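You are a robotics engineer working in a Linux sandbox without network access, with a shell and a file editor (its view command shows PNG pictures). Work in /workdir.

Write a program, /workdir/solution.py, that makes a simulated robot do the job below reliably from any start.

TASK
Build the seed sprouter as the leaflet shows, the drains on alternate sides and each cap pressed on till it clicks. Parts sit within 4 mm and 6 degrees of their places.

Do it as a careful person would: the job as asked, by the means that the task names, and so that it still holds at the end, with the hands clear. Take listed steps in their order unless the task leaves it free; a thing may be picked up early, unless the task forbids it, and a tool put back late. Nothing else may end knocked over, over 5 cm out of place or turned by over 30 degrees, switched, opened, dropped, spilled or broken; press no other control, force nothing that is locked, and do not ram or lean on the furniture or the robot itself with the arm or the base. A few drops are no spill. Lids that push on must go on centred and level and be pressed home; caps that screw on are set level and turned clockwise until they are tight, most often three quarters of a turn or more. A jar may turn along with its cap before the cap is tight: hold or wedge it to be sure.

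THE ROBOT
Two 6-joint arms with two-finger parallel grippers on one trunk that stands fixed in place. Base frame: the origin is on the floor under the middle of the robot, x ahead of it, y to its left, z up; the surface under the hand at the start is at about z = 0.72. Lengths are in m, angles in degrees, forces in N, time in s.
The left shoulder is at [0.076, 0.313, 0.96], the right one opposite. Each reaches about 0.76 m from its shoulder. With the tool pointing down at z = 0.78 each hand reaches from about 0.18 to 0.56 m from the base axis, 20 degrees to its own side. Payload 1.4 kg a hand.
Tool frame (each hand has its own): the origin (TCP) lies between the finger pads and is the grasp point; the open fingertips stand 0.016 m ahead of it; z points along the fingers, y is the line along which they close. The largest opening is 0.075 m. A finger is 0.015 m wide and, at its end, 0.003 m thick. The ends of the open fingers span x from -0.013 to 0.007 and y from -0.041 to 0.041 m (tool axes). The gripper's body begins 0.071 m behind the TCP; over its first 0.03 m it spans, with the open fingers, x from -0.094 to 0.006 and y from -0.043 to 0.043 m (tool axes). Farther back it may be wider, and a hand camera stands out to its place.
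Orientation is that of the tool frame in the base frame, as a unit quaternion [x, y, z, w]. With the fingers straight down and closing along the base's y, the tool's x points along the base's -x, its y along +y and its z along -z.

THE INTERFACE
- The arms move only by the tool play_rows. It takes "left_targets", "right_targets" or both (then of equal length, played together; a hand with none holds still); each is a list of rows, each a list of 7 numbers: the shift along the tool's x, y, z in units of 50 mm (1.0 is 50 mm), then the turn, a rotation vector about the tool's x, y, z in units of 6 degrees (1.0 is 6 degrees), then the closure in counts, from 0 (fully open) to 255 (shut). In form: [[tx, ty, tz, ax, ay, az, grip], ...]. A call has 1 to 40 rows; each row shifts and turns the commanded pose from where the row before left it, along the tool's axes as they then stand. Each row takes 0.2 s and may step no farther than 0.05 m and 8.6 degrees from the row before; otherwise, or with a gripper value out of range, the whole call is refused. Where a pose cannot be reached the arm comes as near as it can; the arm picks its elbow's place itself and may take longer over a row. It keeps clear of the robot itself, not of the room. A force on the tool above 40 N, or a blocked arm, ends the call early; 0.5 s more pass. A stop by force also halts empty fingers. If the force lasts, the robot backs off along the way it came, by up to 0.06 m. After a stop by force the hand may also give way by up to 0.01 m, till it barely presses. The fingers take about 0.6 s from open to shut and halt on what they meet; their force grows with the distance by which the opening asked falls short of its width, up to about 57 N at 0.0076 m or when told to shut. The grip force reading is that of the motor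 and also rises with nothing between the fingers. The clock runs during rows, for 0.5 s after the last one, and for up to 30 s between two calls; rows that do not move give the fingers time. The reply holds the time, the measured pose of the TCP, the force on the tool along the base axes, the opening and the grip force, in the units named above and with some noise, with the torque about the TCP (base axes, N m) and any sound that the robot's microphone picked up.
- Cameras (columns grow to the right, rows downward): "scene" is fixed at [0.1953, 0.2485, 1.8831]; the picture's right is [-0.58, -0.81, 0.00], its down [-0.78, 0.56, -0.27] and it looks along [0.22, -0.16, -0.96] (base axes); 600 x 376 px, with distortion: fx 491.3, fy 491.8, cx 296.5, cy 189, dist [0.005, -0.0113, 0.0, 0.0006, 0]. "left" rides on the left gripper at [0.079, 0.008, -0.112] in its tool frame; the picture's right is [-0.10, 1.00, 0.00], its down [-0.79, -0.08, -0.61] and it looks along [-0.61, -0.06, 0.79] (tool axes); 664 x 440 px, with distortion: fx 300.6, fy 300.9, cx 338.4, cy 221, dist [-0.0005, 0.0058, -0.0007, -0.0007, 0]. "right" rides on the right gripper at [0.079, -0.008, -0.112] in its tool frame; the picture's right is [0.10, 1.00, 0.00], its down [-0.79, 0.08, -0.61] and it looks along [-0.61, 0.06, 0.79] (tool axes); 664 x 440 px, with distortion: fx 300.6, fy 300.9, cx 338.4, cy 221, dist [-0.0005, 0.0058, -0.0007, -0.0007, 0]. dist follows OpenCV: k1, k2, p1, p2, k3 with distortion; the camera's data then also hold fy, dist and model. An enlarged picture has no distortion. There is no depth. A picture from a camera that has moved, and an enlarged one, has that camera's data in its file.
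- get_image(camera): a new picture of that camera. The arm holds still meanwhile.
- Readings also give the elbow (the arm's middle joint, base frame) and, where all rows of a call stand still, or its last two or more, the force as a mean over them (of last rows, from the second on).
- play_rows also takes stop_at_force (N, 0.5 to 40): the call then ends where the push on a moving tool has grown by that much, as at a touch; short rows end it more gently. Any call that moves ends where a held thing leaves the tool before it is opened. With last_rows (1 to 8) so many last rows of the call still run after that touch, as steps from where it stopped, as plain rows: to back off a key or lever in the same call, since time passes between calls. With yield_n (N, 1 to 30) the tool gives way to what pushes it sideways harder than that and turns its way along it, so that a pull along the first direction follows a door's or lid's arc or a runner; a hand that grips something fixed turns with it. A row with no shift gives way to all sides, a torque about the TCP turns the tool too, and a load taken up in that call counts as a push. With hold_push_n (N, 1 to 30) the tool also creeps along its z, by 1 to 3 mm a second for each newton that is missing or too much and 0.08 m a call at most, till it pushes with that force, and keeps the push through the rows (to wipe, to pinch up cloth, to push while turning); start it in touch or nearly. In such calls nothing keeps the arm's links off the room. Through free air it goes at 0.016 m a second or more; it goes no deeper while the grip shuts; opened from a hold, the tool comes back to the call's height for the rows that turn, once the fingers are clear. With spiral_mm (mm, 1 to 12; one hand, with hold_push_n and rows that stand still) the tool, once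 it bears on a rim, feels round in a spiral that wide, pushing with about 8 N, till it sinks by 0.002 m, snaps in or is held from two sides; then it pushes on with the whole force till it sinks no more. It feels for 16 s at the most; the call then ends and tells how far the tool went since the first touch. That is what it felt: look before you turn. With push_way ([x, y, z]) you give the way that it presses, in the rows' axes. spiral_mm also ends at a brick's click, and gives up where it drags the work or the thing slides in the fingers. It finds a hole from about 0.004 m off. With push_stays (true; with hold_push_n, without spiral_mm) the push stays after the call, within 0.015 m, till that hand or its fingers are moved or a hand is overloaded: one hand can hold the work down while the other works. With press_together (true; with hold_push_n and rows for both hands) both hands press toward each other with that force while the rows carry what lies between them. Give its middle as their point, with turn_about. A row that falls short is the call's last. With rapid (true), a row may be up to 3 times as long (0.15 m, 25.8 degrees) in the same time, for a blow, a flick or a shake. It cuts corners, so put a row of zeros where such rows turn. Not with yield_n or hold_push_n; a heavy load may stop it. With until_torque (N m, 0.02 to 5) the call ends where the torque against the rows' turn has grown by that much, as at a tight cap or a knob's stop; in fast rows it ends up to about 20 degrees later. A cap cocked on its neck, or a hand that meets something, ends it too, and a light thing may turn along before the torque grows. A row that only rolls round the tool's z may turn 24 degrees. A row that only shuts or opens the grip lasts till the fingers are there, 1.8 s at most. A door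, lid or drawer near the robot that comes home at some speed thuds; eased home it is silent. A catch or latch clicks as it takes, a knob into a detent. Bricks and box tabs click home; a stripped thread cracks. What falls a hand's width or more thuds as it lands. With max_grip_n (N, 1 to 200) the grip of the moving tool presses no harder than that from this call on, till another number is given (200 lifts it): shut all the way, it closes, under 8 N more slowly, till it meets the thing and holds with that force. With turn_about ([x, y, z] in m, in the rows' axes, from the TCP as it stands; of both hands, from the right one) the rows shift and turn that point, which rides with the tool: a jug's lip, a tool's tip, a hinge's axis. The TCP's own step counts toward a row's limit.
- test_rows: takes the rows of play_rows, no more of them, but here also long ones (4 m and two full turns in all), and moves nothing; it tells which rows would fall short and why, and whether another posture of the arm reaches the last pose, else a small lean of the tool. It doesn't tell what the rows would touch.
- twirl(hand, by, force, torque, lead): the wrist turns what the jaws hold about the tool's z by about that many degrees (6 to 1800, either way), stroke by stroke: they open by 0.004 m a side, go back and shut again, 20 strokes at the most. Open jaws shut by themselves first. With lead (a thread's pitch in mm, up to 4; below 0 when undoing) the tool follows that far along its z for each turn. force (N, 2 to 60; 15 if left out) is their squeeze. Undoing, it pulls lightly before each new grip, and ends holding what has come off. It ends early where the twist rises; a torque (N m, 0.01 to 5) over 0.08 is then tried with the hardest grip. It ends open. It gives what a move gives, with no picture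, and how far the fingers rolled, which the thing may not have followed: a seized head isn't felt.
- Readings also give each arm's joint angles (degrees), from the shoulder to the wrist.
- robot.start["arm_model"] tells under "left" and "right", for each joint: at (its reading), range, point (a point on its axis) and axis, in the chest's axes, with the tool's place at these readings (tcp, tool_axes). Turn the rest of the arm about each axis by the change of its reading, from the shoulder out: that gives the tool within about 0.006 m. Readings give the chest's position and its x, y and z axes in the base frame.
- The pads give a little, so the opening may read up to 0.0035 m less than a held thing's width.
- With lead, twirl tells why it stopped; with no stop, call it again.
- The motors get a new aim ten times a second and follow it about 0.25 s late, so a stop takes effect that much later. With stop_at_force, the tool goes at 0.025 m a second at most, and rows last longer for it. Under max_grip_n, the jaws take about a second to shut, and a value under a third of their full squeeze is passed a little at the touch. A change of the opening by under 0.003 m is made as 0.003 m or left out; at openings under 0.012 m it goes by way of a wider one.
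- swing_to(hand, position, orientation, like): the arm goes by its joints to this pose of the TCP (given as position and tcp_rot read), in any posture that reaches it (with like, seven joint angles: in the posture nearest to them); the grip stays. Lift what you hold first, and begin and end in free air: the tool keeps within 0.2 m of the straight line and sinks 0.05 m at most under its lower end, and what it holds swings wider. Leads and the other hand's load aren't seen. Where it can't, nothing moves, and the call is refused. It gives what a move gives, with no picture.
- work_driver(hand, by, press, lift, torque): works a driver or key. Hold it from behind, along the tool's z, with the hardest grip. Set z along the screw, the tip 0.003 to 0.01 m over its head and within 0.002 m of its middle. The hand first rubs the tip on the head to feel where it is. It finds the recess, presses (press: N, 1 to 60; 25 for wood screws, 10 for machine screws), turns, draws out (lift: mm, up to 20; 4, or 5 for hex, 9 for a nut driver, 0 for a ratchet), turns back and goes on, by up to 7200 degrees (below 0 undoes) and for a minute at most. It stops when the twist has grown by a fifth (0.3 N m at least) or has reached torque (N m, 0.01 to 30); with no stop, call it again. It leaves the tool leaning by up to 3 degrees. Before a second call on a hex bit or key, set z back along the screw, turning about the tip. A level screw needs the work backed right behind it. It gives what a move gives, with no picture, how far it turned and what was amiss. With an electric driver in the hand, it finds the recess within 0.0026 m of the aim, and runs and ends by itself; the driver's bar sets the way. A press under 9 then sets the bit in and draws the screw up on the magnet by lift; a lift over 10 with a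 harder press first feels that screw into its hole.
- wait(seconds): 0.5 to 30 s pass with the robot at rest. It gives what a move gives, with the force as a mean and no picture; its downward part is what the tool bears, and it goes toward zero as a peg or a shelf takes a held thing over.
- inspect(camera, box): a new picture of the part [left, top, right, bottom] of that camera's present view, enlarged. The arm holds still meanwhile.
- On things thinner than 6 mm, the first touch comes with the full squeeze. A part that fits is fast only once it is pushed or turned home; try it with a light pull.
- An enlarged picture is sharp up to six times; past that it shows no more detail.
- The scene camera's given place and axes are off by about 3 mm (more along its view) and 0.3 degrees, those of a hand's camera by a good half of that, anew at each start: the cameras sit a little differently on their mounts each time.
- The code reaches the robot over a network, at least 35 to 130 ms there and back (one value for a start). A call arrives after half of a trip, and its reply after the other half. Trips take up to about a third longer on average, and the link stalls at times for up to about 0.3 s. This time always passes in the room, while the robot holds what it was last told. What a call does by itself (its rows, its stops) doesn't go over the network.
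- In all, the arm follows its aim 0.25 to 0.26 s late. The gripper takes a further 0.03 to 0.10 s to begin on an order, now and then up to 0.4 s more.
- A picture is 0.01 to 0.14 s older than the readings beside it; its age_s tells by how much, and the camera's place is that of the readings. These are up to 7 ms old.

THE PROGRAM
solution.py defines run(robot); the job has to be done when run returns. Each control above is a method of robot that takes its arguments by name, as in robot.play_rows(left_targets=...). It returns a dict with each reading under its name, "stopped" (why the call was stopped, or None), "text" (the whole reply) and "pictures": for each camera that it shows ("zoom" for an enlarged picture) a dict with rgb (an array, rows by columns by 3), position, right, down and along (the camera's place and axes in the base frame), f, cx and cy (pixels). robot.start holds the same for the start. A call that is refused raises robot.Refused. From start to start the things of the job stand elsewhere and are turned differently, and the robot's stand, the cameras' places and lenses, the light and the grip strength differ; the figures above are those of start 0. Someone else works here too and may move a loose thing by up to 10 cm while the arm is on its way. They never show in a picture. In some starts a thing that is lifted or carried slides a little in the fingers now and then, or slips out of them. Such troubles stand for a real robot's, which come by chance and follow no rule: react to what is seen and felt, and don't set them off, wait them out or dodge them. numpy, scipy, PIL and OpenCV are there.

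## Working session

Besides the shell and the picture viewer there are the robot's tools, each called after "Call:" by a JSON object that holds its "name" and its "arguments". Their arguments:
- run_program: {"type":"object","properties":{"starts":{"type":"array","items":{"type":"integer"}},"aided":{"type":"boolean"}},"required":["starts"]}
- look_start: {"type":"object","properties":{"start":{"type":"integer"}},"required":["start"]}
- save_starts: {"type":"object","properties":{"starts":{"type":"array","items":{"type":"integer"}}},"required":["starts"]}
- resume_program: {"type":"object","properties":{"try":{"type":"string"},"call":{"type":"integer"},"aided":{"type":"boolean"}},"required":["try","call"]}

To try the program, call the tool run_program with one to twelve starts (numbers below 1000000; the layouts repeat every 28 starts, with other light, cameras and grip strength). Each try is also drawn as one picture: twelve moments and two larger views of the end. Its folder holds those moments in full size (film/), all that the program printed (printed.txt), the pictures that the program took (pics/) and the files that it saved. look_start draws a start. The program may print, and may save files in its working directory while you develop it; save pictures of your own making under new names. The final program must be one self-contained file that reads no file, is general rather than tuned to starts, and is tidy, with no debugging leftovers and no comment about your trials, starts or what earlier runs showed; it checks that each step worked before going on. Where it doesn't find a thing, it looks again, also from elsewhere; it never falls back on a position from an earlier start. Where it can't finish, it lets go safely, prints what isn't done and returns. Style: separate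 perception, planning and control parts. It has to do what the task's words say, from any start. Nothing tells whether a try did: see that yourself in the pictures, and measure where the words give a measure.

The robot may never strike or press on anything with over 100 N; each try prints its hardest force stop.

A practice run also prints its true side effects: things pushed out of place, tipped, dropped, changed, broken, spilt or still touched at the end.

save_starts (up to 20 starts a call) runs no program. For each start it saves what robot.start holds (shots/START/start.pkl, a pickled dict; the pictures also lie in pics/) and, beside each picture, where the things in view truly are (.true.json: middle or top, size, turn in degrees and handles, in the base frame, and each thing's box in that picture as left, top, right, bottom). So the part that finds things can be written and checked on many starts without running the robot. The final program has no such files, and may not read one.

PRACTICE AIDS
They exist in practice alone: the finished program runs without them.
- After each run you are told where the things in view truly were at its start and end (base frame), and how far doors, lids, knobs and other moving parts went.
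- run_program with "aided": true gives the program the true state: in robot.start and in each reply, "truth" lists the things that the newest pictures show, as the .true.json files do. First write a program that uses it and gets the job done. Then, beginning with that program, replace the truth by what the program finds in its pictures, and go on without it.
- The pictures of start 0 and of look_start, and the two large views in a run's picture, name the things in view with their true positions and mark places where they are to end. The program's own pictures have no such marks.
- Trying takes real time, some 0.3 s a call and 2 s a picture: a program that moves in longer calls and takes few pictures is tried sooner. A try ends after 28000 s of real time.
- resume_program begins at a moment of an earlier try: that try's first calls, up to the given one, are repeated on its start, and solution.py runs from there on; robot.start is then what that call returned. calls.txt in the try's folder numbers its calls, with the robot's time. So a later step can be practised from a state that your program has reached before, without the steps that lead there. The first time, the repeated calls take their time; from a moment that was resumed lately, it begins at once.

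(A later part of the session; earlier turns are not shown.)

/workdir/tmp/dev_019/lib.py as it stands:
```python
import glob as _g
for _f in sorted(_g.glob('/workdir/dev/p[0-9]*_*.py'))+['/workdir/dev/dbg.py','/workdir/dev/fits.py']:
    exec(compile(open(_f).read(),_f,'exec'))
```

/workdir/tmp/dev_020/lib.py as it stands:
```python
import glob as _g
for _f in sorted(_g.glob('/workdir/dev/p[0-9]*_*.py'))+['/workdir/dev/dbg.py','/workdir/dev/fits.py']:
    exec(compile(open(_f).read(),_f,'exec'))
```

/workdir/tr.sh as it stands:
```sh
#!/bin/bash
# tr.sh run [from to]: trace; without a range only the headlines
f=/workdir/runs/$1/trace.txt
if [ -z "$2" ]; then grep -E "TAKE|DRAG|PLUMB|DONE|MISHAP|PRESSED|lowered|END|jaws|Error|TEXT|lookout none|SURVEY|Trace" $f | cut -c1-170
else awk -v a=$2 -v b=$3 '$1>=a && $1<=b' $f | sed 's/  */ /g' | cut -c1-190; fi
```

```bash
cd /workdir && ./tr.sh 023_start15 350 462 | grep -v "loosen" | grep -v " fit l\| fit r.*seed" | cut -c1-175 | head -230
```

```text
 350 370.6 held off plan [-0.5 -0.1 -2.3|0.1 -0.3 -0.1]
 350 370.6 INSTALL siphon cap on (473,48,74.2 y89.8 t0.1)
 351 374.2 play l 13 d=265.1 g255 (472.3 85.3 162.9) F [-1.6, 1.3, 0.8] o=17.6 
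 352 374.2 lookout [ -98. -316. 228.]
 353 376.2 play r 2 d=0.0 g255 (286.6 -337.7 271.0) F [1.8, -0.5, 1.1] o=0.0 
 354 379.4 play r 13 d=275.6 g255 (459.9 -132.2 277.5) F [-3.9, -0.4, -1.9] o=0.0 
 355 379.4 bring to 55.0 from [-0.6 -0.8 58.8|-0.3 -0.1 -0.0]
 357 379.4 fit r x6.0 siphon cap n24 m0.98 0.00 r0.00 s0.98 [0.6 0.0 -0.2|-0.0 -0.2 -0.0] sd [1.3 1.0 0.9|0.8 1.1 0.8]
 357 379.4 bring to 26.0 from [-0.2 -1.3 59.4|-0.7 0.1 -0.0]
 358 381.9 play l 7 d=33.3 g255 (471.8 86.0 129.3) F [-0.6, -0.3, 1.6] o=17.6 
 360 381.9 fit r x6.0 siphon cap n25 m0.99 0.00 r0.00 s0.99 [0.3 -0.0 -0.1|-0.0 -0.1 -0.0] sd [0.9 1.0 0.9|0.8 1.0 0.8]
 360 381.9 bring to 16.0 from [0.5 1.3 26.1|0.1 -0.1 -0.0]
 361 384.1 play l 5 d=10.2 g255 (472.4 84.5 118.4) F [-3.3, 2.6, 0.0] o=17.6 
 362 385.9 play l 6 d=1.5 g255 (470.7 84.6 121.1) F [0.1, -1.0, 1.8] o=17.6 
 364 385.9 fit r x6.0 siphon cap n25 m0.99 0.00 r0.00 s0.99 [0.2 0.1 0.1|0.0 -0.1 -0.0] sd [0.8 1.0 0.8|0.8 1.0 0.8]
 364 385.9 bring to 16.0 from [-0.3 0.6 17.6|0.1 0.0 0.0]
 365 388.0 play l 6 d=1.7 g255 (471.5 84.3 119.5) F [-0.2, 0.5, 2.4] o=17.6 
 367 388.0 fit r x6.1 siphon cap n28 m0.98 0.00 r0.00 s0.98 [-0.6 -0.8 -1.1|-0.1 -0.1 0.0] sd [0.7 1.0 0.8|0.8 1.0 0.8]
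 367 388.0 LOWER from [0.5 -0.2 16.0|0.0 0.1 0.0] in hand (9,-0,-702.0 y-0.5 t142.3)
 367 388.0 inch [-0. -0. -2.5] lag 0.0
 368 389.4 play l 2 d=2.5 g255 (472.1 84.5 116.8) F [-0.2, 0.4, 1.8] o=17.6 
 368 389.4 inch [-0. -0. -2.5] lag -0.3
 369 390.3 play l 2 d=2.5 g255 (472.0 84.5 114.0) F [0.5, 0.4, 1.2] o=17.6 
 369 390.3 inch [-0. -0. -2.5] lag -0.6
 370 391.3 play l 2 d=2.5 g255 (472.3 84.3 113.5) F [-3.8, 2.8, 3.8] o=17.6 
 370 391.3 inch [-0. -0. -2.5] lag 1.4
 371 392.3 play l 2 d=2.5 g255 (472.7 85.1 112.9) F [-3.7, 1.1, 7.2] o=17.6 
 371 392.3 lowered [1.2 1.0 9.2|0.6 -0.2 0.0] lag 3.3
 372 392.3 fit r x6.0 siphon cap n23 m0.98 0.00 r0.00 s0.98 [0.8 0.4 0.7|0.0 -0.1 -0.0] sd [0.9 1.1 1.0|0.8 1.0 0.8]
 373 393.6 play l 3 d=19.3 g255 (473.5 85.4 125.1) F [0.5, -0.4, -1.7] o=17.6 
 374 393.6 bring to 16.0 from [2.0 1.0 21.7|0.5 -0.7 0.0]
 375 395.6 play l 6 d=6.0 g255 (471.3 85.0 123.3) F [0.2, 0.3, 0.8] o=17.6 
 376 397.4 play l 6 d=3.9 g255 (471.5 84.4 118.4) F [-0.3, 0.5, 1.1] o=17.6 
 378 397.4 fit r x6.0 siphon cap n26 m0.99 0.00 r0.00 s0.99 [0.1 -0.0 -0.3|0.1 -0.4 -0.0] sd [1.9 1.0 1.8|1.1 2.9 0.9]
 378 397.4 bring to 16.0 from [-0.4 -1.0 14.9|0.0 0.1 -0.0]
 379 399.5 play l 6 d=1.5 g255 (472.5 85.3 120.4) F [-0.2, -0.4, 0.9] o=17.6 
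 381 399.5 fit r x6.0 siphon cap n26 m0.99 0.00 r0.00 s0.99 [-0.2 -0.0 -0.0|0.0 -0.1 0.0] sd [0.8 0.9 0.9|1.0 2.5 0.9]
 381 399.5 bring to 16.0 from [0.7 -0.3 16.8|-0.1 -0.1 -0.0]
 382 401.7 play l 6 d=1.0 g255 (471.5 86.1 120.8) F [-0.8, -0.4, 1.5] o=17.6 
 383 403.4 play l 6 d=1.4 g255 (472.4 85.1 119.4) F [0.3, -0.6, 1.1] o=17.6 
 385 403.4 fit r x6.1 siphon cap n25 m0.99 0.00 r0.00 s0.99 [0.1 0.0 0.0|0.0 -0.1 -0.0] sd [0.8 1.0 0.9|1.0 2.3 0.9]
 385 403.4 LOWER from [0.4 -0.4 15.7|-0.1 -0.1 0.0] in hand (9,-0,-701.7 y-0.5 t142.6)
 385 403.4 inch [-0. -0. -2.5] lag 0.0
 386 404.8 play l 2 d=2.5 g255 (472.1 85.3 115.9) F [0.1, -0.3, 0.7] o=17.6 
 386 404.8 inch [-0. -0. -2.5] lag -1.1
 387 405.8 play l 2 d=2.5 g255 (472.5 85.1 114.7) F [-0.4, 0.3, 1.9] o=17.6 
 387 405.8 inch [-0. -0. -2.5] lag 0.2
 388 406.8 play l 2 d=2.5 g255 (472.4 85.3 113.2) F [-2.2, 0.1, 5.2] o=17.6 
 388 406.8 inch [-0. -0. -2.5] lag 1.2
 389 407.8 play l 2 d=2.5 g255 (472.6 85.6 113.0) F [-2.9, 0.2, 9.5] o=17.6 
 389 407.8 lowered [0.3 0.2 9.1|0.4 -0.3 -0.0] lag 3.5
 390 407.8 fit r x6.0 siphon cap n23 m0.99 0.00 r0.00 s0.99 [1.1 0.1 0.4|0.0 -0.1 -0.0] sd [0.9 1.1 1.0|1.0 2.1 0.9]
 391 409.1 play l 3 d=19.5 g255 (473.0 85.0 124.7) F [0.2, 0.2, -1.2] o=17.6 
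 392 409.1 bring to 16.0 from [1.2 -0.1 21.0|0.5 -0.4 -0.0]
 393 411.1 play l 6 d=5.1 g255 (471.0 85.7 124.4) F [0.9, 0.0, 1.3] o=17.6 
 394 412.9 play l 6 d=4.7 g255 (472.3 84.9 119.4) F [0.1, -1.1, 0.8] o=17.6 
 396 412.9 fit r x6.0 siphon cap n25 m0.99 0.00 r0.00 s0.99 [-0.3 -0.0 0.1|-0.0 0.1 0.0] sd [2.0 1.1 1.9|1.2 3.4 0.9]
 396 412.9 bring to 16.0 from [0.2 -0.8 16.0|-0.2 0.0 -0.0]
 397 415.0 play l 6 d=0.8 g255 (471.9 85.1 119.7) F [0.0, -0.8, 1.2] o=17.6 
 398 416.8 play l 6 d=1.0 g255 (473.1 85.6 119.3) F [0.3, -0.7, 1.0] o=17.6 
 400 416.8 fit r x6.1 siphon cap n25 m0.99 0.00 r0.00 s0.99 [0.1 -0.0 -0.0|-0.0 0.1 -0.0] sd [0.9 1.0 1.0|1.1 2.9 0.9]
 400 416.8 bring to 16.0 from [0.9 0.3 15.8|-0.2 0.0 0.0]
 401 418.9 play l 6 d=1.0 g255 (472.3 86.2 119.1) F [0.5, 0.0, 1.1] o=17.6 
 402 420.7 play l 6 d=0.9 g255 (472.2 85.1 120.3) F [0.2, 0.5, 0.1] o=17.6 
 404 420.7 fit r x6.1 siphon cap n25 m0.99 0.00 r0.00 s0.99 [0.3 0.1 0.2|-0.0 0.2 -0.0] sd [0.9 1.1 1.0|1.1 2.6 0.9]
 404 420.7 LOWER from [0.5 0.3 16.6|-0.1 0.1 -0.0] in hand (9,-0,-701.8 y-0.5 t142.5)
 404 420.7 inch [-0. -0. -2.5] lag 0.0
 405 422.0 play l 2 d=2.5 g255 (471.8 85.6 116.5) F [-2.0, 1.7, 0.7] o=17.6 
 405 422.0 inch [-0. -0. -2.5] lag -1.2
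 406 423.0 play l 2 d=2.5 g255 (472.3 85.2 114.9) F [-1.5, 0.3, 1.8] o=17.6 
 406 423.0 inch [-0. -0. -2.5] lag -0.3
 407 424.0 play l 2 d=2.5 g255 (472.5 84.7 113.3) F [-1.2, 1.7, 4.6] o=17.6 
 407 424.0 inch [-0. -0. -2.5] lag 0.6
 408 424.9 play l 2 d=2.5 g255 (472.5 85.0 112.9) F [-1.4, 1.0, 6.2] o=17.6 
 408 424.9 inch [-0. -0. -2.5] lag 2.7
 409 425.9 play l 2 d=2.5 g255 (473.1 86.2 112.5) F [-3.6, 0.3, 10.7] o=17.6 
 409 425.9 lowered [1.0 1.4 8.7|0.7 0.0 -0.0] lag 4.8
 410 425.9 fit r x6.0 siphon cap n25 m0.99 0.00 r0.00 s0.99 [0.3 -0.0 0.1|-0.1 0.2 -0.0] sd [0.9 1.2 1.1|1.1 2.4 0.9]
 411 427.2 play l 3 d=20.8 g255 (473.6 86.2 125.7) F [0.3, -0.2, -2.2] o=17.6 
 412 427.2 MISHAP the siphon cap does not go in
 413 429.5 play l 7 d=55.0 g255 (473.9 85.2 180.3) F [0.3, -0.2, -1.6] o=17.6 
 413 429.5 INSTALL siphon cap on (474,49,74.0 y90.1 t0.0)
 414 432.7 play r 13 d=275.1 g255 (291.7 -339.0 268.1) F [2.1, 0.2, 1.6] o=0.0 
 415 433.8 play l 2 d=21.8 g255 (472.4 86.7 161.4) F [-3.0, 1.1, 0.7] o=17.6 
 416 433.8 lookout [ -98. -316. 228.]
 417 437.8 play r 13 d=274.3 g255 (460.6 -133.2 276.9) F [-1.8, -0.3, -0.5] o=0.0 
 418 437.8 bring to 55.0 from [-0.4 0.9 57.2|0.4 1.0 0.0]
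 420 437.8 fit r x6.0 siphon cap n25 m0.98 0.00 r0.00 s0.98 [0.5 -0.0 -0.5|0.1 -0.5 -0.0] sd [1.5 1.0 1.0|0.9 1.7 0.9]
 420 437.8 bring to 26.0 from [-0.3 0.5 57.3|0.2 0.9 0.0]
 421 440.4 play l 7 d=31.6 g255 (470.8 85.1 129.9) F [1.1, -0.7, -0.1] o=17.6 
 422 442.2 play l 6 d=2.2 g255 (474.2 85.6 130.1) F [-1.1, 0.3, 2.2] o=17.6 
 424 442.2 fit r x6.0 siphon cap n26 m0.99 0.00 r0.00 s0.99 [0.0 -0.1 -0.2|-0.0 0.0 -0.0] sd [1.0 1.0 0.9|0.9 1.6 0.9]
 424 442.2 bring to 16.0 from [1.7 -0.6 26.8|-0.3 0.1 0.0]
 425 444.1 play l 5 d=10.9 g255 (471.8 85.1 118.4) F [0.1, -0.8, 1.3] o=17.6 
 426 445.9 play l 6 d=1.8 g255 (472.9 86.2 120.4) F [0.3, -0.5, 0.7] o=17.6 
 428 445.9 fit r x6.0 siphon cap n25 m0.99 0.00 r0.00 s0.99 [0.1 0.0 0.0|0.0 0.0 -0.0] sd [0.9 1.0 0.9|0.9 1.6 0.9]
 428 445.9 bring to 16.0 from [0.9 0.6 17.0|0.1 0.1 -0.0]
 429 448.0 play l 6 d=1.5 g255 (472.3 86.2 119.6) F [0.1, -0.6, 1.3] o=17.6 
 430 449.8 play l 6 d=0.6 g255 (472.1 85.0 119.4) F [-0.4, 0.4, 0.3] o=17.6 
 432 449.8 fit r x6.0 siphon cap n25 m0.99 0.00 r0.00 s0.99 [0.2 0.2 0.3|0.0 0.1 -0.0] sd [0.8 1.0 0.9|0.9 1.5 0.9]
 432 449.8 bring to 16.0 from [0.7 0.3 16.0|-0.1 -0.1 0.0]
 433 451.9 play l 6 d=0.7 g255 (471.6 85.1 120.0) F [0.7, 0.7, 1.8] o=17.6 
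 434 453.7 play l 6 d=0.8 g255 (471.6 84.1 118.9) F [-0.1, -0.1, 0.9] o=17.6 
 436 453.7 fit r x6.0 siphon cap n25 m0.99 0.00 r0.00 s0.99 [0.2 -0.0 0.0|0.0 -0.1 -0.0] sd [0.8 1.1 0.9|0.9 1.5 0.9]
 436 453.7 LOWER from [0.1 -0.2 15.4|-0.0 0.0 0.0] in hand (8,-0,-701.7 y-0.6 t142.0)
 436 453.7 inch [-0. -0. -2.5] lag 0.0
 437 455.1 play l 2 d=2.5 g255 (471.6 84.1 116.6) F [0.8, 0.7, 1.1] o=17.6 
 437 455.1 inch [-0. -0. -2.5] lag -0.0
 438 456.0 play l 2 d=2.5 g255 (471.4 84.4 114.6) F [0.5, -0.1, 2.1] o=17.6 
 438 456.0 inch [-0. -0. -2.5] lag 0.5
 439 457.0 play l 2 d=2.5 g255 (472.1 84.4 112.1) F [0.5, 0.2, 1.8] o=17.6 
 439 457.0 inch [-0. -0. -2.5] lag 0.5
 440 458.0 play l 2 d=2.5 g255 (471.8 84.6 109.2) F [0.1, -0.1, 1.3] o=17.6 
 440 458.0 inch [-0. -0. -2.5] lag 0.1
 441 459.0 play l 2 d=2.5 g255 (471.6 85.1 107.3) F [-0.4, 1.2, 2.1] o=17.6 
 441 459.0 inch [-0. -0. -2.5] lag 0.7
 442 459.9 play l 2 d=2.5 g255 (471.9 84.5 104.5) F [-2.3, 1.6, 1.2] o=17.6 
 442 459.9 inch [-0. -0. -2.] lag 0.4
 443 460.9 play l 2 d=2.0 g255 (472.3 84.8 104.0) F [-2.6, 0.7, 4.3] o=17.6 
 443 460.9 lowered [0.5 0.6 0.3|0.0 -0.1 0.0] lag 1.9
 444 462.1 play l 3 d=11.6 g255 (471.9 85.1 103.4) F [-2.3, 1.8, 7.9] o=17.6 
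 444 462.1 pushed 6.0 F [-2.3 1.8 7.9] drift [-0.4 0.3 -0.6|0.1 0.4 -0.2]
 445 463.2 play l 3 d=7.8 g255 (471.1 84.6 102.6) F [-0.6, -0.6, 12.0] o=17.6 
 445 463.2 pushed 9.5 F [-0.6 -0.6 12. ] drift [-1.2 -0.2 -0.8|0.3 0.4 -0.2]
 446 464.4 play l 3 d=7.9 g255 (470.7 85.1 102.0) F [0.1, -0.3, 14.8] o=17.6 
 446 464.4 pushed 13.0 F [ 0.1 -0.3 14.8] drift [-1.6 0.3 -0.6|0.2 0.4 -0.3]
 447 465.6 play l 3 d=7.7 g255 (469.6 86.1 100.0) F [-1.4, 1.4, 18.8] o=17.6 
 447 465.6 TEXT heard: snap
 447 465.6 pushed 16.5 F [-1.4 1.4 18.8] drift [-2.7 1.3 -2.0|0.5 0.9 -0.3]
 448 467.4 play l 6 d=34.1 g255 (472.8 85.8 102.6) F [-6.8, 2.8, 7.6] o=17.6 
 448 467.4 pushed 0.0 F [-6.8 2.8 7.6] drift [0.5 1.0 2.6|0.7 0.0 0.1]
 448 467.4 PRESSED clicked True
 448 467.4 plumb from [ 1.7 -1.2]
 449 467.4 inch [-2. 1.6 -0. ] lag 2.6
 450 468.6 play l 2 d=2.6 g255 (472.4 85.7 103.0) F [0.2, -2.0, 7.2] o=17.6 
 451 468.6 inch [-2. 1.5 -0. ] lag 3.0
 452 469.8 play l 2 d=2.5 g255 (472.5 86.3 102.8) F [0.6, -3.4, 5.8] o=17.6 
 453 469.8 inch [-2. 1.5 -0. ] lag 2.8
 454 471.1 play l 2 d=2.5 g255 (472.3 86.3 102.9) F [2.4, -3.1, 3.2] o=17.6 
 455 471.1 inch [-1.9 1.4 -0. ] lag 2.9
 456 472.3 play l 2 d=2.4 g255 (472.1 86.6 102.9) F [2.0, -3.2, 3.7] o=17.6 
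 457 472.3 inch [-2. 1.1 -0. ] lag 2.9
 458 473.5 play l 2 d=2.3 g255 (470.5 88.4 102.8) F [2.2, -2.2, 3.2] o=17.6 
 459 473.5 PLUMB [0.7 0.7]
 459 473.5 let go at [-0.0 2.0 -0.3|-0.4 -1.9 0.0]
 460 474.9 play l 2 d=0.0 g163 (465.6 91.0 100.1) F [-1.3, 0.8, 0.2] o=27.5 
 461 476.9 play l 7 d=55.2 g163 (466.8 89.8 152.3) F [-0.6, 0.5, -1.9] o=27.5 
 462 476.9 DONE siphon cap rel [0.0 0.0 0.0|0.0 0.0 0.0] at (473,84,85.0 y15.1 t0.1)
 462 476.9 TAKE seed tray (472,380,-0.0 y-94.9 t0.0) left lean 20 cost 1.3 
```

```bash
cd /workdir && for r in 023_start18 023_start21; do echo == $r; grep -E "plumb from|PLUMB|DONE|MISHAP|END stack|lookout|dish" runs/$r/trace.txt | grep -v "loosen" | cut -c1-150 | awk 'NR>8'; done | head -170
```

```text
== 023_start18
  25   22.3      fit l x3.1 drip dish n118 m0.97 0.46 r0.00 s0.80 [0.5 0.3 -0.9|0.3 -0.1 0.1] sd [1.7 1.1 1.8|0.4 0.4 0.5]
  37   32.7      fit l x3.4 drip dish n117 m0.96 0.47 r0.00 s0.80 [-0.5 -1.0 0.1|-0.1 -0.0 -0.1] sd [2.9 2.9 2.0|0.5 0.5 0.5]
  49   45.0      fit r x2.7 drip dish n176 m0.94 0.64 r0.00 s0.84 [1.5 0.1 0.1|0.0 -0.1 -0.2] sd [4.1 4.8 3.8|0.6 0.7 0.7]
  57   51.6      fit r x4.2 drip dish n176 m0.96 0.50 r0.00 s0.81 [-0.9 0.1 0.2|-0.0 0.1 0.0] sd [1.3 0.9 1.1|0.4 0.4 0.4]
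  61   54.9      fit s x4.9 drip dish n176 m0.95 0.57 r0.00 s0.82 [-4.1 -2.4 4.9|0.2 0.0 0.4] sd [9.4 7.2 8.4|0.5 0.5 0.6]
      drip dish (422,49,0.0 y-0.0 t0.0)
  77   76.2   lookout [ -68. -236.  242.]
  79   80.8      fit r x3.1 drip dish n80 m0.82 0.78 r0.00 s0.81 [0.7 2.3 1.1|0.4 0.2 0.0] sd [3.7 3.3 2.8|0.6 0.6 0.6]
  79   80.8      fit r x3.1 drip dish n80 m0.82 0.78 r0.00 s0.81 [0.7 2.3 1.1|0.4 0.2 0.0] sd [5.6 5.4 2.8|0.6 0.6 2.9]
  80   80.8      fit r x2.0 drip dish n98 m0.77 0.82 r0.00 s0.79 [-0.3 -0.4 0.3|-0.1 0.2 0.1] sd [0.6 0.8 1.0|0.4 0.4 0.3]
  80   80.8      fit r x2.0 drip dish n98 m0.78 0.82 r0.00 s0.79 [-0.4 -0.5 0.4|-0.1 0.2 0.2] sd [4.3 4.3 1.0|0.4 0.4 2.8]
  82   83.0      fit r x2.1 drip dish n57 m0.70 0.77 r0.00 s0.73 [-0.1 -0.1 0.0|-0.2 0.1 0.1] sd [0.6 0.8 0.9|0.4 0.3 0.3]
  82   83.0      fit r x2.1 drip dish n56 m0.77 0.72 r0.00 s0.75 [-0.1 -0.0 -0.1|-0.3 0.1 0.3] sd [4.3 4.3 0.9|0.4 0.4 2.8]
  85   86.7      fit r x2.1 drip dish n69 m0.83 0.76 r0.00 s0.80 [-0.3 -0.4 0.4|-0.4 -0.3 -0.2] sd [0.6 0.8 0.9|0.4 0.3 0.3]
  85   86.7      fit r x2.1 drip dish n69 m0.84 0.74 r0.00 s0.80 [-0.4 -0.5 0.3|-0.4 -0.3 -0.2] sd [4.3 4.3 0.9|0.4 0.4 2.8]
  89   90.1      fit r x2.2 drip dish n41 m0.86 0.74 r0.00 s0.82 [-0.1 -0.5 0.2|-0.4 -0.3 -0.1] sd [0.6 0.7 0.8|0.4 0.3 0.3]
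  89   90.1      fit r x2.2 drip dish n44 m0.87 0.75 r0.00 s0.83 [-0.1 -0.6 0.3|-0.4 -0.3 -0.1] sd [4.3 4.3 0.9|0.4 0.4 2.8]
  92   94.3      fit r x3.2 drip dish n44 m0.89 0.80 r0.00 s0.86 [0.2 -0.2 0.3|0.2 -0.3 -0.1] sd [0.6 0.8 0.9|0.4 0.3 0.3]
  92   94.3      fit r x3.2 drip dish n44 m0.89 0.81 r0.00 s0.86 [0.2 -0.2 0.4|0.2 -0.4 -0.2] sd [4.3 4.3 0.9|0.4 0.3 2.8]
  94   94.3 DONE seed tray rel [0.6 -0.0 -0.3|0.3 0.0 0.1] at (422,49,38.7 y-89.9 t0.3)
 108  114.9   lookout [-124.  262.  292.]
 139  145.6 DONE divider rel [0.4 0.8 -0.7|0.4 -0.2 0.4] at (423,50,49.1 y90.5 t0.7)
 154  171.5   lookout [-297. -146.  228.]
 182  198.9   plumb from [ 0.6 -0. ]
 183  198.9   PLUMB [0.2 0.2]
 186  202.3 DONE siphon cap rel [0.0 0.0 0.0|0.0 0.0 0.0] at (422,17,49.7 y-105.0 t0.2)
 201  227.7   lookout [-144. -240.  196.]
 226  255.6 DONE seed tray rel [-0.3 -0.2 -0.1|0.1 -0.1 -0.1] at (422,50,73.6 y90.1 t0.2)
 241  277.0   lookout [-59. 325. 238.]
 272  306.0 DONE divider rel [0.8 0.0 -0.0|-2.4 -0.2 0.4] at (423,50,84.8 y90.5 t2.3)
 287  332.2   lookout [-192. -203.  196.]
 312  356.6   plumb from [-0.3  0.4]
 313  356.6   PLUMB [0.  0.5]
 316  360.1 DONE siphon cap rel [0.0 0.0 0.0|0.0 0.0 0.0] at (422,83,84.7 y-74.9 t0.1)
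 329  382.7   lookout [  -5. -280.  196.]
 348  403.9 DONE seed tray rel [0.4 0.1 0.0|-0.0 0.1 0.1] at (422,50,108.7 y-89.8 t0.1)
 362  427.1   lookout [-142.  299.  238.]
 397  460.5 DONE divider rel [-0.1 0.4 0.1|-3.5 -0.1 0.1] at (422,51,119.8 y90.2 t3.5)
 410  487.4   lookout [-297. -146.  228.]
 444  522.3   plumb from [0.3 0.9]
 445  522.3   PLUMB [0.2 0.8]
 448  525.8 DONE siphon cap rel [0.0 0.0 0.0|0.0 0.0 0.0] at (422,17,119.7 y-135.0 t0.0)
 464  564.5   lookout [-60. 325. 228.]
 486  588.2 DONE water tray rel [0.1 -0.5 0.3|-0.1 0.0 0.1] at (422,50,144.3 y90.0 t0.1)
 500  610.1   lookout [-192. -203.  196.]
 525  635.0   plumb from [0.3 0.2]
 526  635.0   PLUMB [ 0.9 -0.1]
 529  638.4 DONE siphon cap rel [0.0 0.0 0.0|0.0 0.0 0.0] at (423,83,155.0 y-45.1 t0.1)
 542  658.7   lookout [-201. -194.  196.]
 562  679.3 DONE lid rel [-0.1 -0.6 0.6|0.1 -0.1 -0.1] at (423,49,179.6 y-0.2 t0.1)
 574  699.0 MISHAP the left arm was stopped: stopped in row 9 (left hand): the held thing left the tool; the commanded pose is now the measured one
 596  724.0   lookout [ -77. -269.  192.]
 625  753.1   plumb from [ 1.  -0.7]
 632  756.9   PLUMB [ 0.9 -0.5]
 635  760.1 DONE vent cap rel [0.0 0.0 0.0|0.0 0.0 0.0] at (423,49,209.4 y15.3 t0.1)
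 637  766.8 END stack seed(-0.1,0.7) seed(-0.3,0.7) seed(0.2,0.7) wate(0.9,-0.1) lid(0.9,-0.5)
== 023_start21
  41   35.6      fit l x1.0 drip dish n176 m0.81 0.64 r0.00 s0.76 [-0.8 -3.4 -0.1|-0.1 -0.0 -0.0] sd [4.0 4.0 0.9|0.3 0.3 3.0]
  42   35.6      fit l x2.6 drip dish n176 m0.95 0.66 r0.00 s0.85 [0.1 -0.0 0.2|-0.0 0.0 -0.0] sd [1.0 1.2 0.9|0.3 0.3 1.1]
  42   35.6 ADD drip dish (422,-51,0.0 y-0.1 t0.0) 
  50   48.1      fit r x3.2 drip dish n121 m0.96 0.56 r0.00 s0.83 [3.0 1.1 -0.7|0.4 -0.2 -0.3] sd [3.8 4.7 3.1|0.6 0.7 0.7]
  59   55.6      fit r x4.0 drip dish n176 m0.98 0.57 r0.00 s0.84 [-0.6 -0.2 0.0|-0.1 0.1 0.1] sd [1.2 1.0 1.1|0.4 0.4 0.4]
      drip dish (423,-51,0.0 y-0.0 t0.0)
  70   66.9      fit s x6.0 drip dish n176 m0.98 0.65 r0.00 s0.87 [0.0 0.0 0.3|0.1 -0.0 0.0] sd [0.9 1.4 1.5|0.3 0.3 0.3]
  70   66.9      fit s x6.0 drip dish n176 m0.98 0.65 r0.00 s0.87 [0.1 0.2 0.1|0.1 -0.0 0.0] sd [4.3 4.5 1.6|0.3 0.3 2.8]
  79   79.2   lookout [-126.  210.  242.]
  81   84.7      fit l x3.4 drip dish n98 m0.72 0.84 r0.00 s0.76 [-1.1 -1.8 0.4|-0.2 -0.1 -0.2] sd [3.8 3.5 2.7|0.6 0.6 0.6]
  81   84.7      fit l x3.4 drip dish n98 m0.72 0.84 r0.00 s0.76 [-1.1 -1.8 0.4|-0.2 -0.1 -0.2] sd [5.7 5.5 2.7|0.7 0.7 2.9]
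  82   84.7      fit l x2.2 drip dish n97 m0.82 0.66 r0.00 s0.77 [0.2 -0.4 -0.0|-0.1 -0.1 -0.0] sd [0.7 0.8 1.0|0.4 0.4 0.3]
  82   84.7      fit l x2.2 drip dish n97 m0.82 0.69 r0.00 s0.78 [0.2 -0.6 -0.0|-0.2 -0.2 -0.1] sd [4.3 4.3 1.0|0.4 0.4 2.8]
  84   87.1      fit l x2.4 drip dish n93 m0.81 0.64 r0.00 s0.76 [0.2 -0.1 -0.0|-0.0 -0.1 0.0] sd [0.6 0.7 0.8|0.4 0.3 0.3]
  84   87.1      fit l x2.4 drip dish n93 m0.81 0.64 r0.00 s0.76 [0.2 -0.1 -0.0|-0.0 -0.2 0.0] sd [4.3 4.3 0.9|0.4 0.4 2.8]
  86   89.2      fit l x2.5 drip dish n89 m0.87 0.78 r0.00 s0.84 [0.1 0.1 -0.1|0.2 0.1 -0.0] sd [0.5 0.6 0.8|0.3 0.3 0.3]
  86   89.2      fit l x2.5 drip dish n89 m0.87 0.79 r0.00 s0.84 [0.2 0.2 -0.1|0.2 0.1 -0.0] sd [4.3 4.3 0.8|0.4 0.3 2.8]
  90   92.7      fit l x2.6 drip dish n39 m0.95 0.76 r0.00 s0.89 [0.2 -0.2 0.5|-0.1 0.2 -0.1] sd [0.5 0.6 0.8|0.3 0.3 0.3]
  90   92.7      fit l x2.6 drip dish n44 m0.96 0.77 r0.00 s0.90 [0.3 -0.3 0.5|-0.2 0.2 -0.2] sd [4.3 4.3 0.8|0.4 0.3 2.8]
  93   96.1      fit l x3.5 drip dish n44 m0.96 0.79 r0.00 s0.90 [0.2 0.3 0.1|0.2 0.1 -0.1] sd [0.5 0.6 0.8|0.3 0.3 0.3]
  95   96.1 DONE seed tray rel [0.3 0.5 0.1|0.1 -0.1 -0.0] at (422,-51,39.2 y-90.1 t0.1)
 112  122.7   lookout [-77. 269. 206.]
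 149  161.2 DONE divider rel [-7.5 0.4 0.8|-0.5 -2.0 -0.1] at (415,-51,51.0 y89.8 t2.2)
 165  183.9   lookout [-195. -201.  196.]
 193  216.8   plumb from [0.3 0.4]
 194  216.8   PLUMB [ 0.3 -0.6]
 197  220.3 DONE siphon cap rel [0.0 0.0 0.0|0.0 0.0 0.0] at (422,-85,50.1 y-30.3 t0.1)
 215  253.0   lookout [  26. -330.  228.]
 241  283.6 DONE seed tray rel [0.9 0.1 -0.1|0.0 0.0 0.0] at (423,-51,74.1 y89.9 t0.1)
 257  309.7   lookout [-144.  240.  206.]
 295  344.2 DONE divider rel [1.2 -0.5 -0.5|-1.1 0.1 -0.2] at (424,-52,84.5 y89.6 t1.1)
 309  365.5   lookout [-221. -171.  196.]
 333  391.0   plumb from [ 1.1 -0.3]
 345  399.2   PLUMB [ 1.2 -0.6]
 348  402.5 DONE siphon cap rel [0.0 0.0 0.0|0.0 0.0 0.0] at (423,-19,84.9 y-45.3 t0.1)
 382  474.0   lookout [  25. -330.  228.]
 400  493.1 DONE seed tray rel [-0.5 -0.5 -0.1|-0.0 0.0 -0.1] at (423,-52,108.9 y-90.3 t0.1)
 414  517.1   lookout [-143.  240.  206.]
 461  564.6 DONE divider rel [5.4 -0.9 -0.7|-2.0 -0.1 0.1] at (428,-53,119.1 y89.8 t2.1)
 476  591.8   lookout [-241. -143.  196.]
 500  619.5   plumb from [ 0.5 -0.8]
 511  626.1   PLUMB [ 0.5 -0.1]
 514  629.9 DONE siphon cap rel [0.0 0.0 0.0|0.0 0.0 0.0] at (424,-84,119.9 y-72.5 t0.1)
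 528  658.8   lookout [ -5. 331. 228.]
 545  676.9 DONE water tray rel [0.2 0.5 0.2|-0.1 -0.2 0.4] at (423,-51,144.2 y92.9 t0.2)
 558  708.1   lookout [-258. -109.  196.]
 599  751.0   plumb from [ 0.5 -1.4]
 610  757.7   PLUMB [-0.1 -0.1]
 613  761.2 DONE siphon cap rel [0.0 0.0 0.0|0.0 0.0 0.0] at (420,-18,155.0 y-162.1 t0.2)
 626  788.8   lookout [-122.  204.  169.]
 646  810.6 DONE lid rel [-0.3 1.2 0.3|0.0 0.0 0.0] at (422,-50,179.2 y92.9 t0.1)
 659  834.0   lookout [-181. -213.  192.]
 683  860.5   plumb from [-0.4  1.1]
 692  865.8   PLUMB [ 0.9 -0.5]
 695  869.1 DONE vent cap rel [0.0 0.0 0.0|0.0 0.0 0.0] at (423,-52,209.3 y-42.1 t0.1)
 697  876.7 END stack seed(0.1,-0.3) seed(0.9,-0.3) seed(0.3,-0.4) wate(-0.1,-0.2) lid(0.9,-0.5)
```

```bash
cd /workdir && ls runs/023_start18 | head -20; cat runs/023_start18/printed.txt | tail -30 | cut -c1-250; cat dev/lib.py; cat dev/show.py
```

```text
calls.txt
film
film.png
fits.bin
pics
plays.bin
printed.txt
solution.py
trace.txt
the left arm was stopped: stopped in row 9 (left hand): the held thing left the tool; the commanded pose is now the measured one
The sprouter is built.
import glob as _g
for _f in sorted(_g.glob(__import__('os').environ.get('SRC','/workdir/dev')+'/p[0-9]*_*.py'))+['/workdir/dev/dbg.py','/workdir/dev/fits.py']:
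    exec(compile(open(_f).read(),_f,'exec'))
from lib import *
# show.py run scale cols n n n..
R=records(sys.argv[1]); ims=[]
for n in sys.argv[4:]:
    k=int(n.split(':')[1]) if ':' in n else 0
    r=[r for r in R if r.n==int(n.split(':')[0])][k]; p=picture_of(r)
    ims.append(label(overlay(p,[(r.shape,r.frame)],float(sys.argv[2]),r.others),'%s %s'%(n,r.cam)))
montage(ims,'/workdir/tmp/a.png',int(sys.argv[3]))
```

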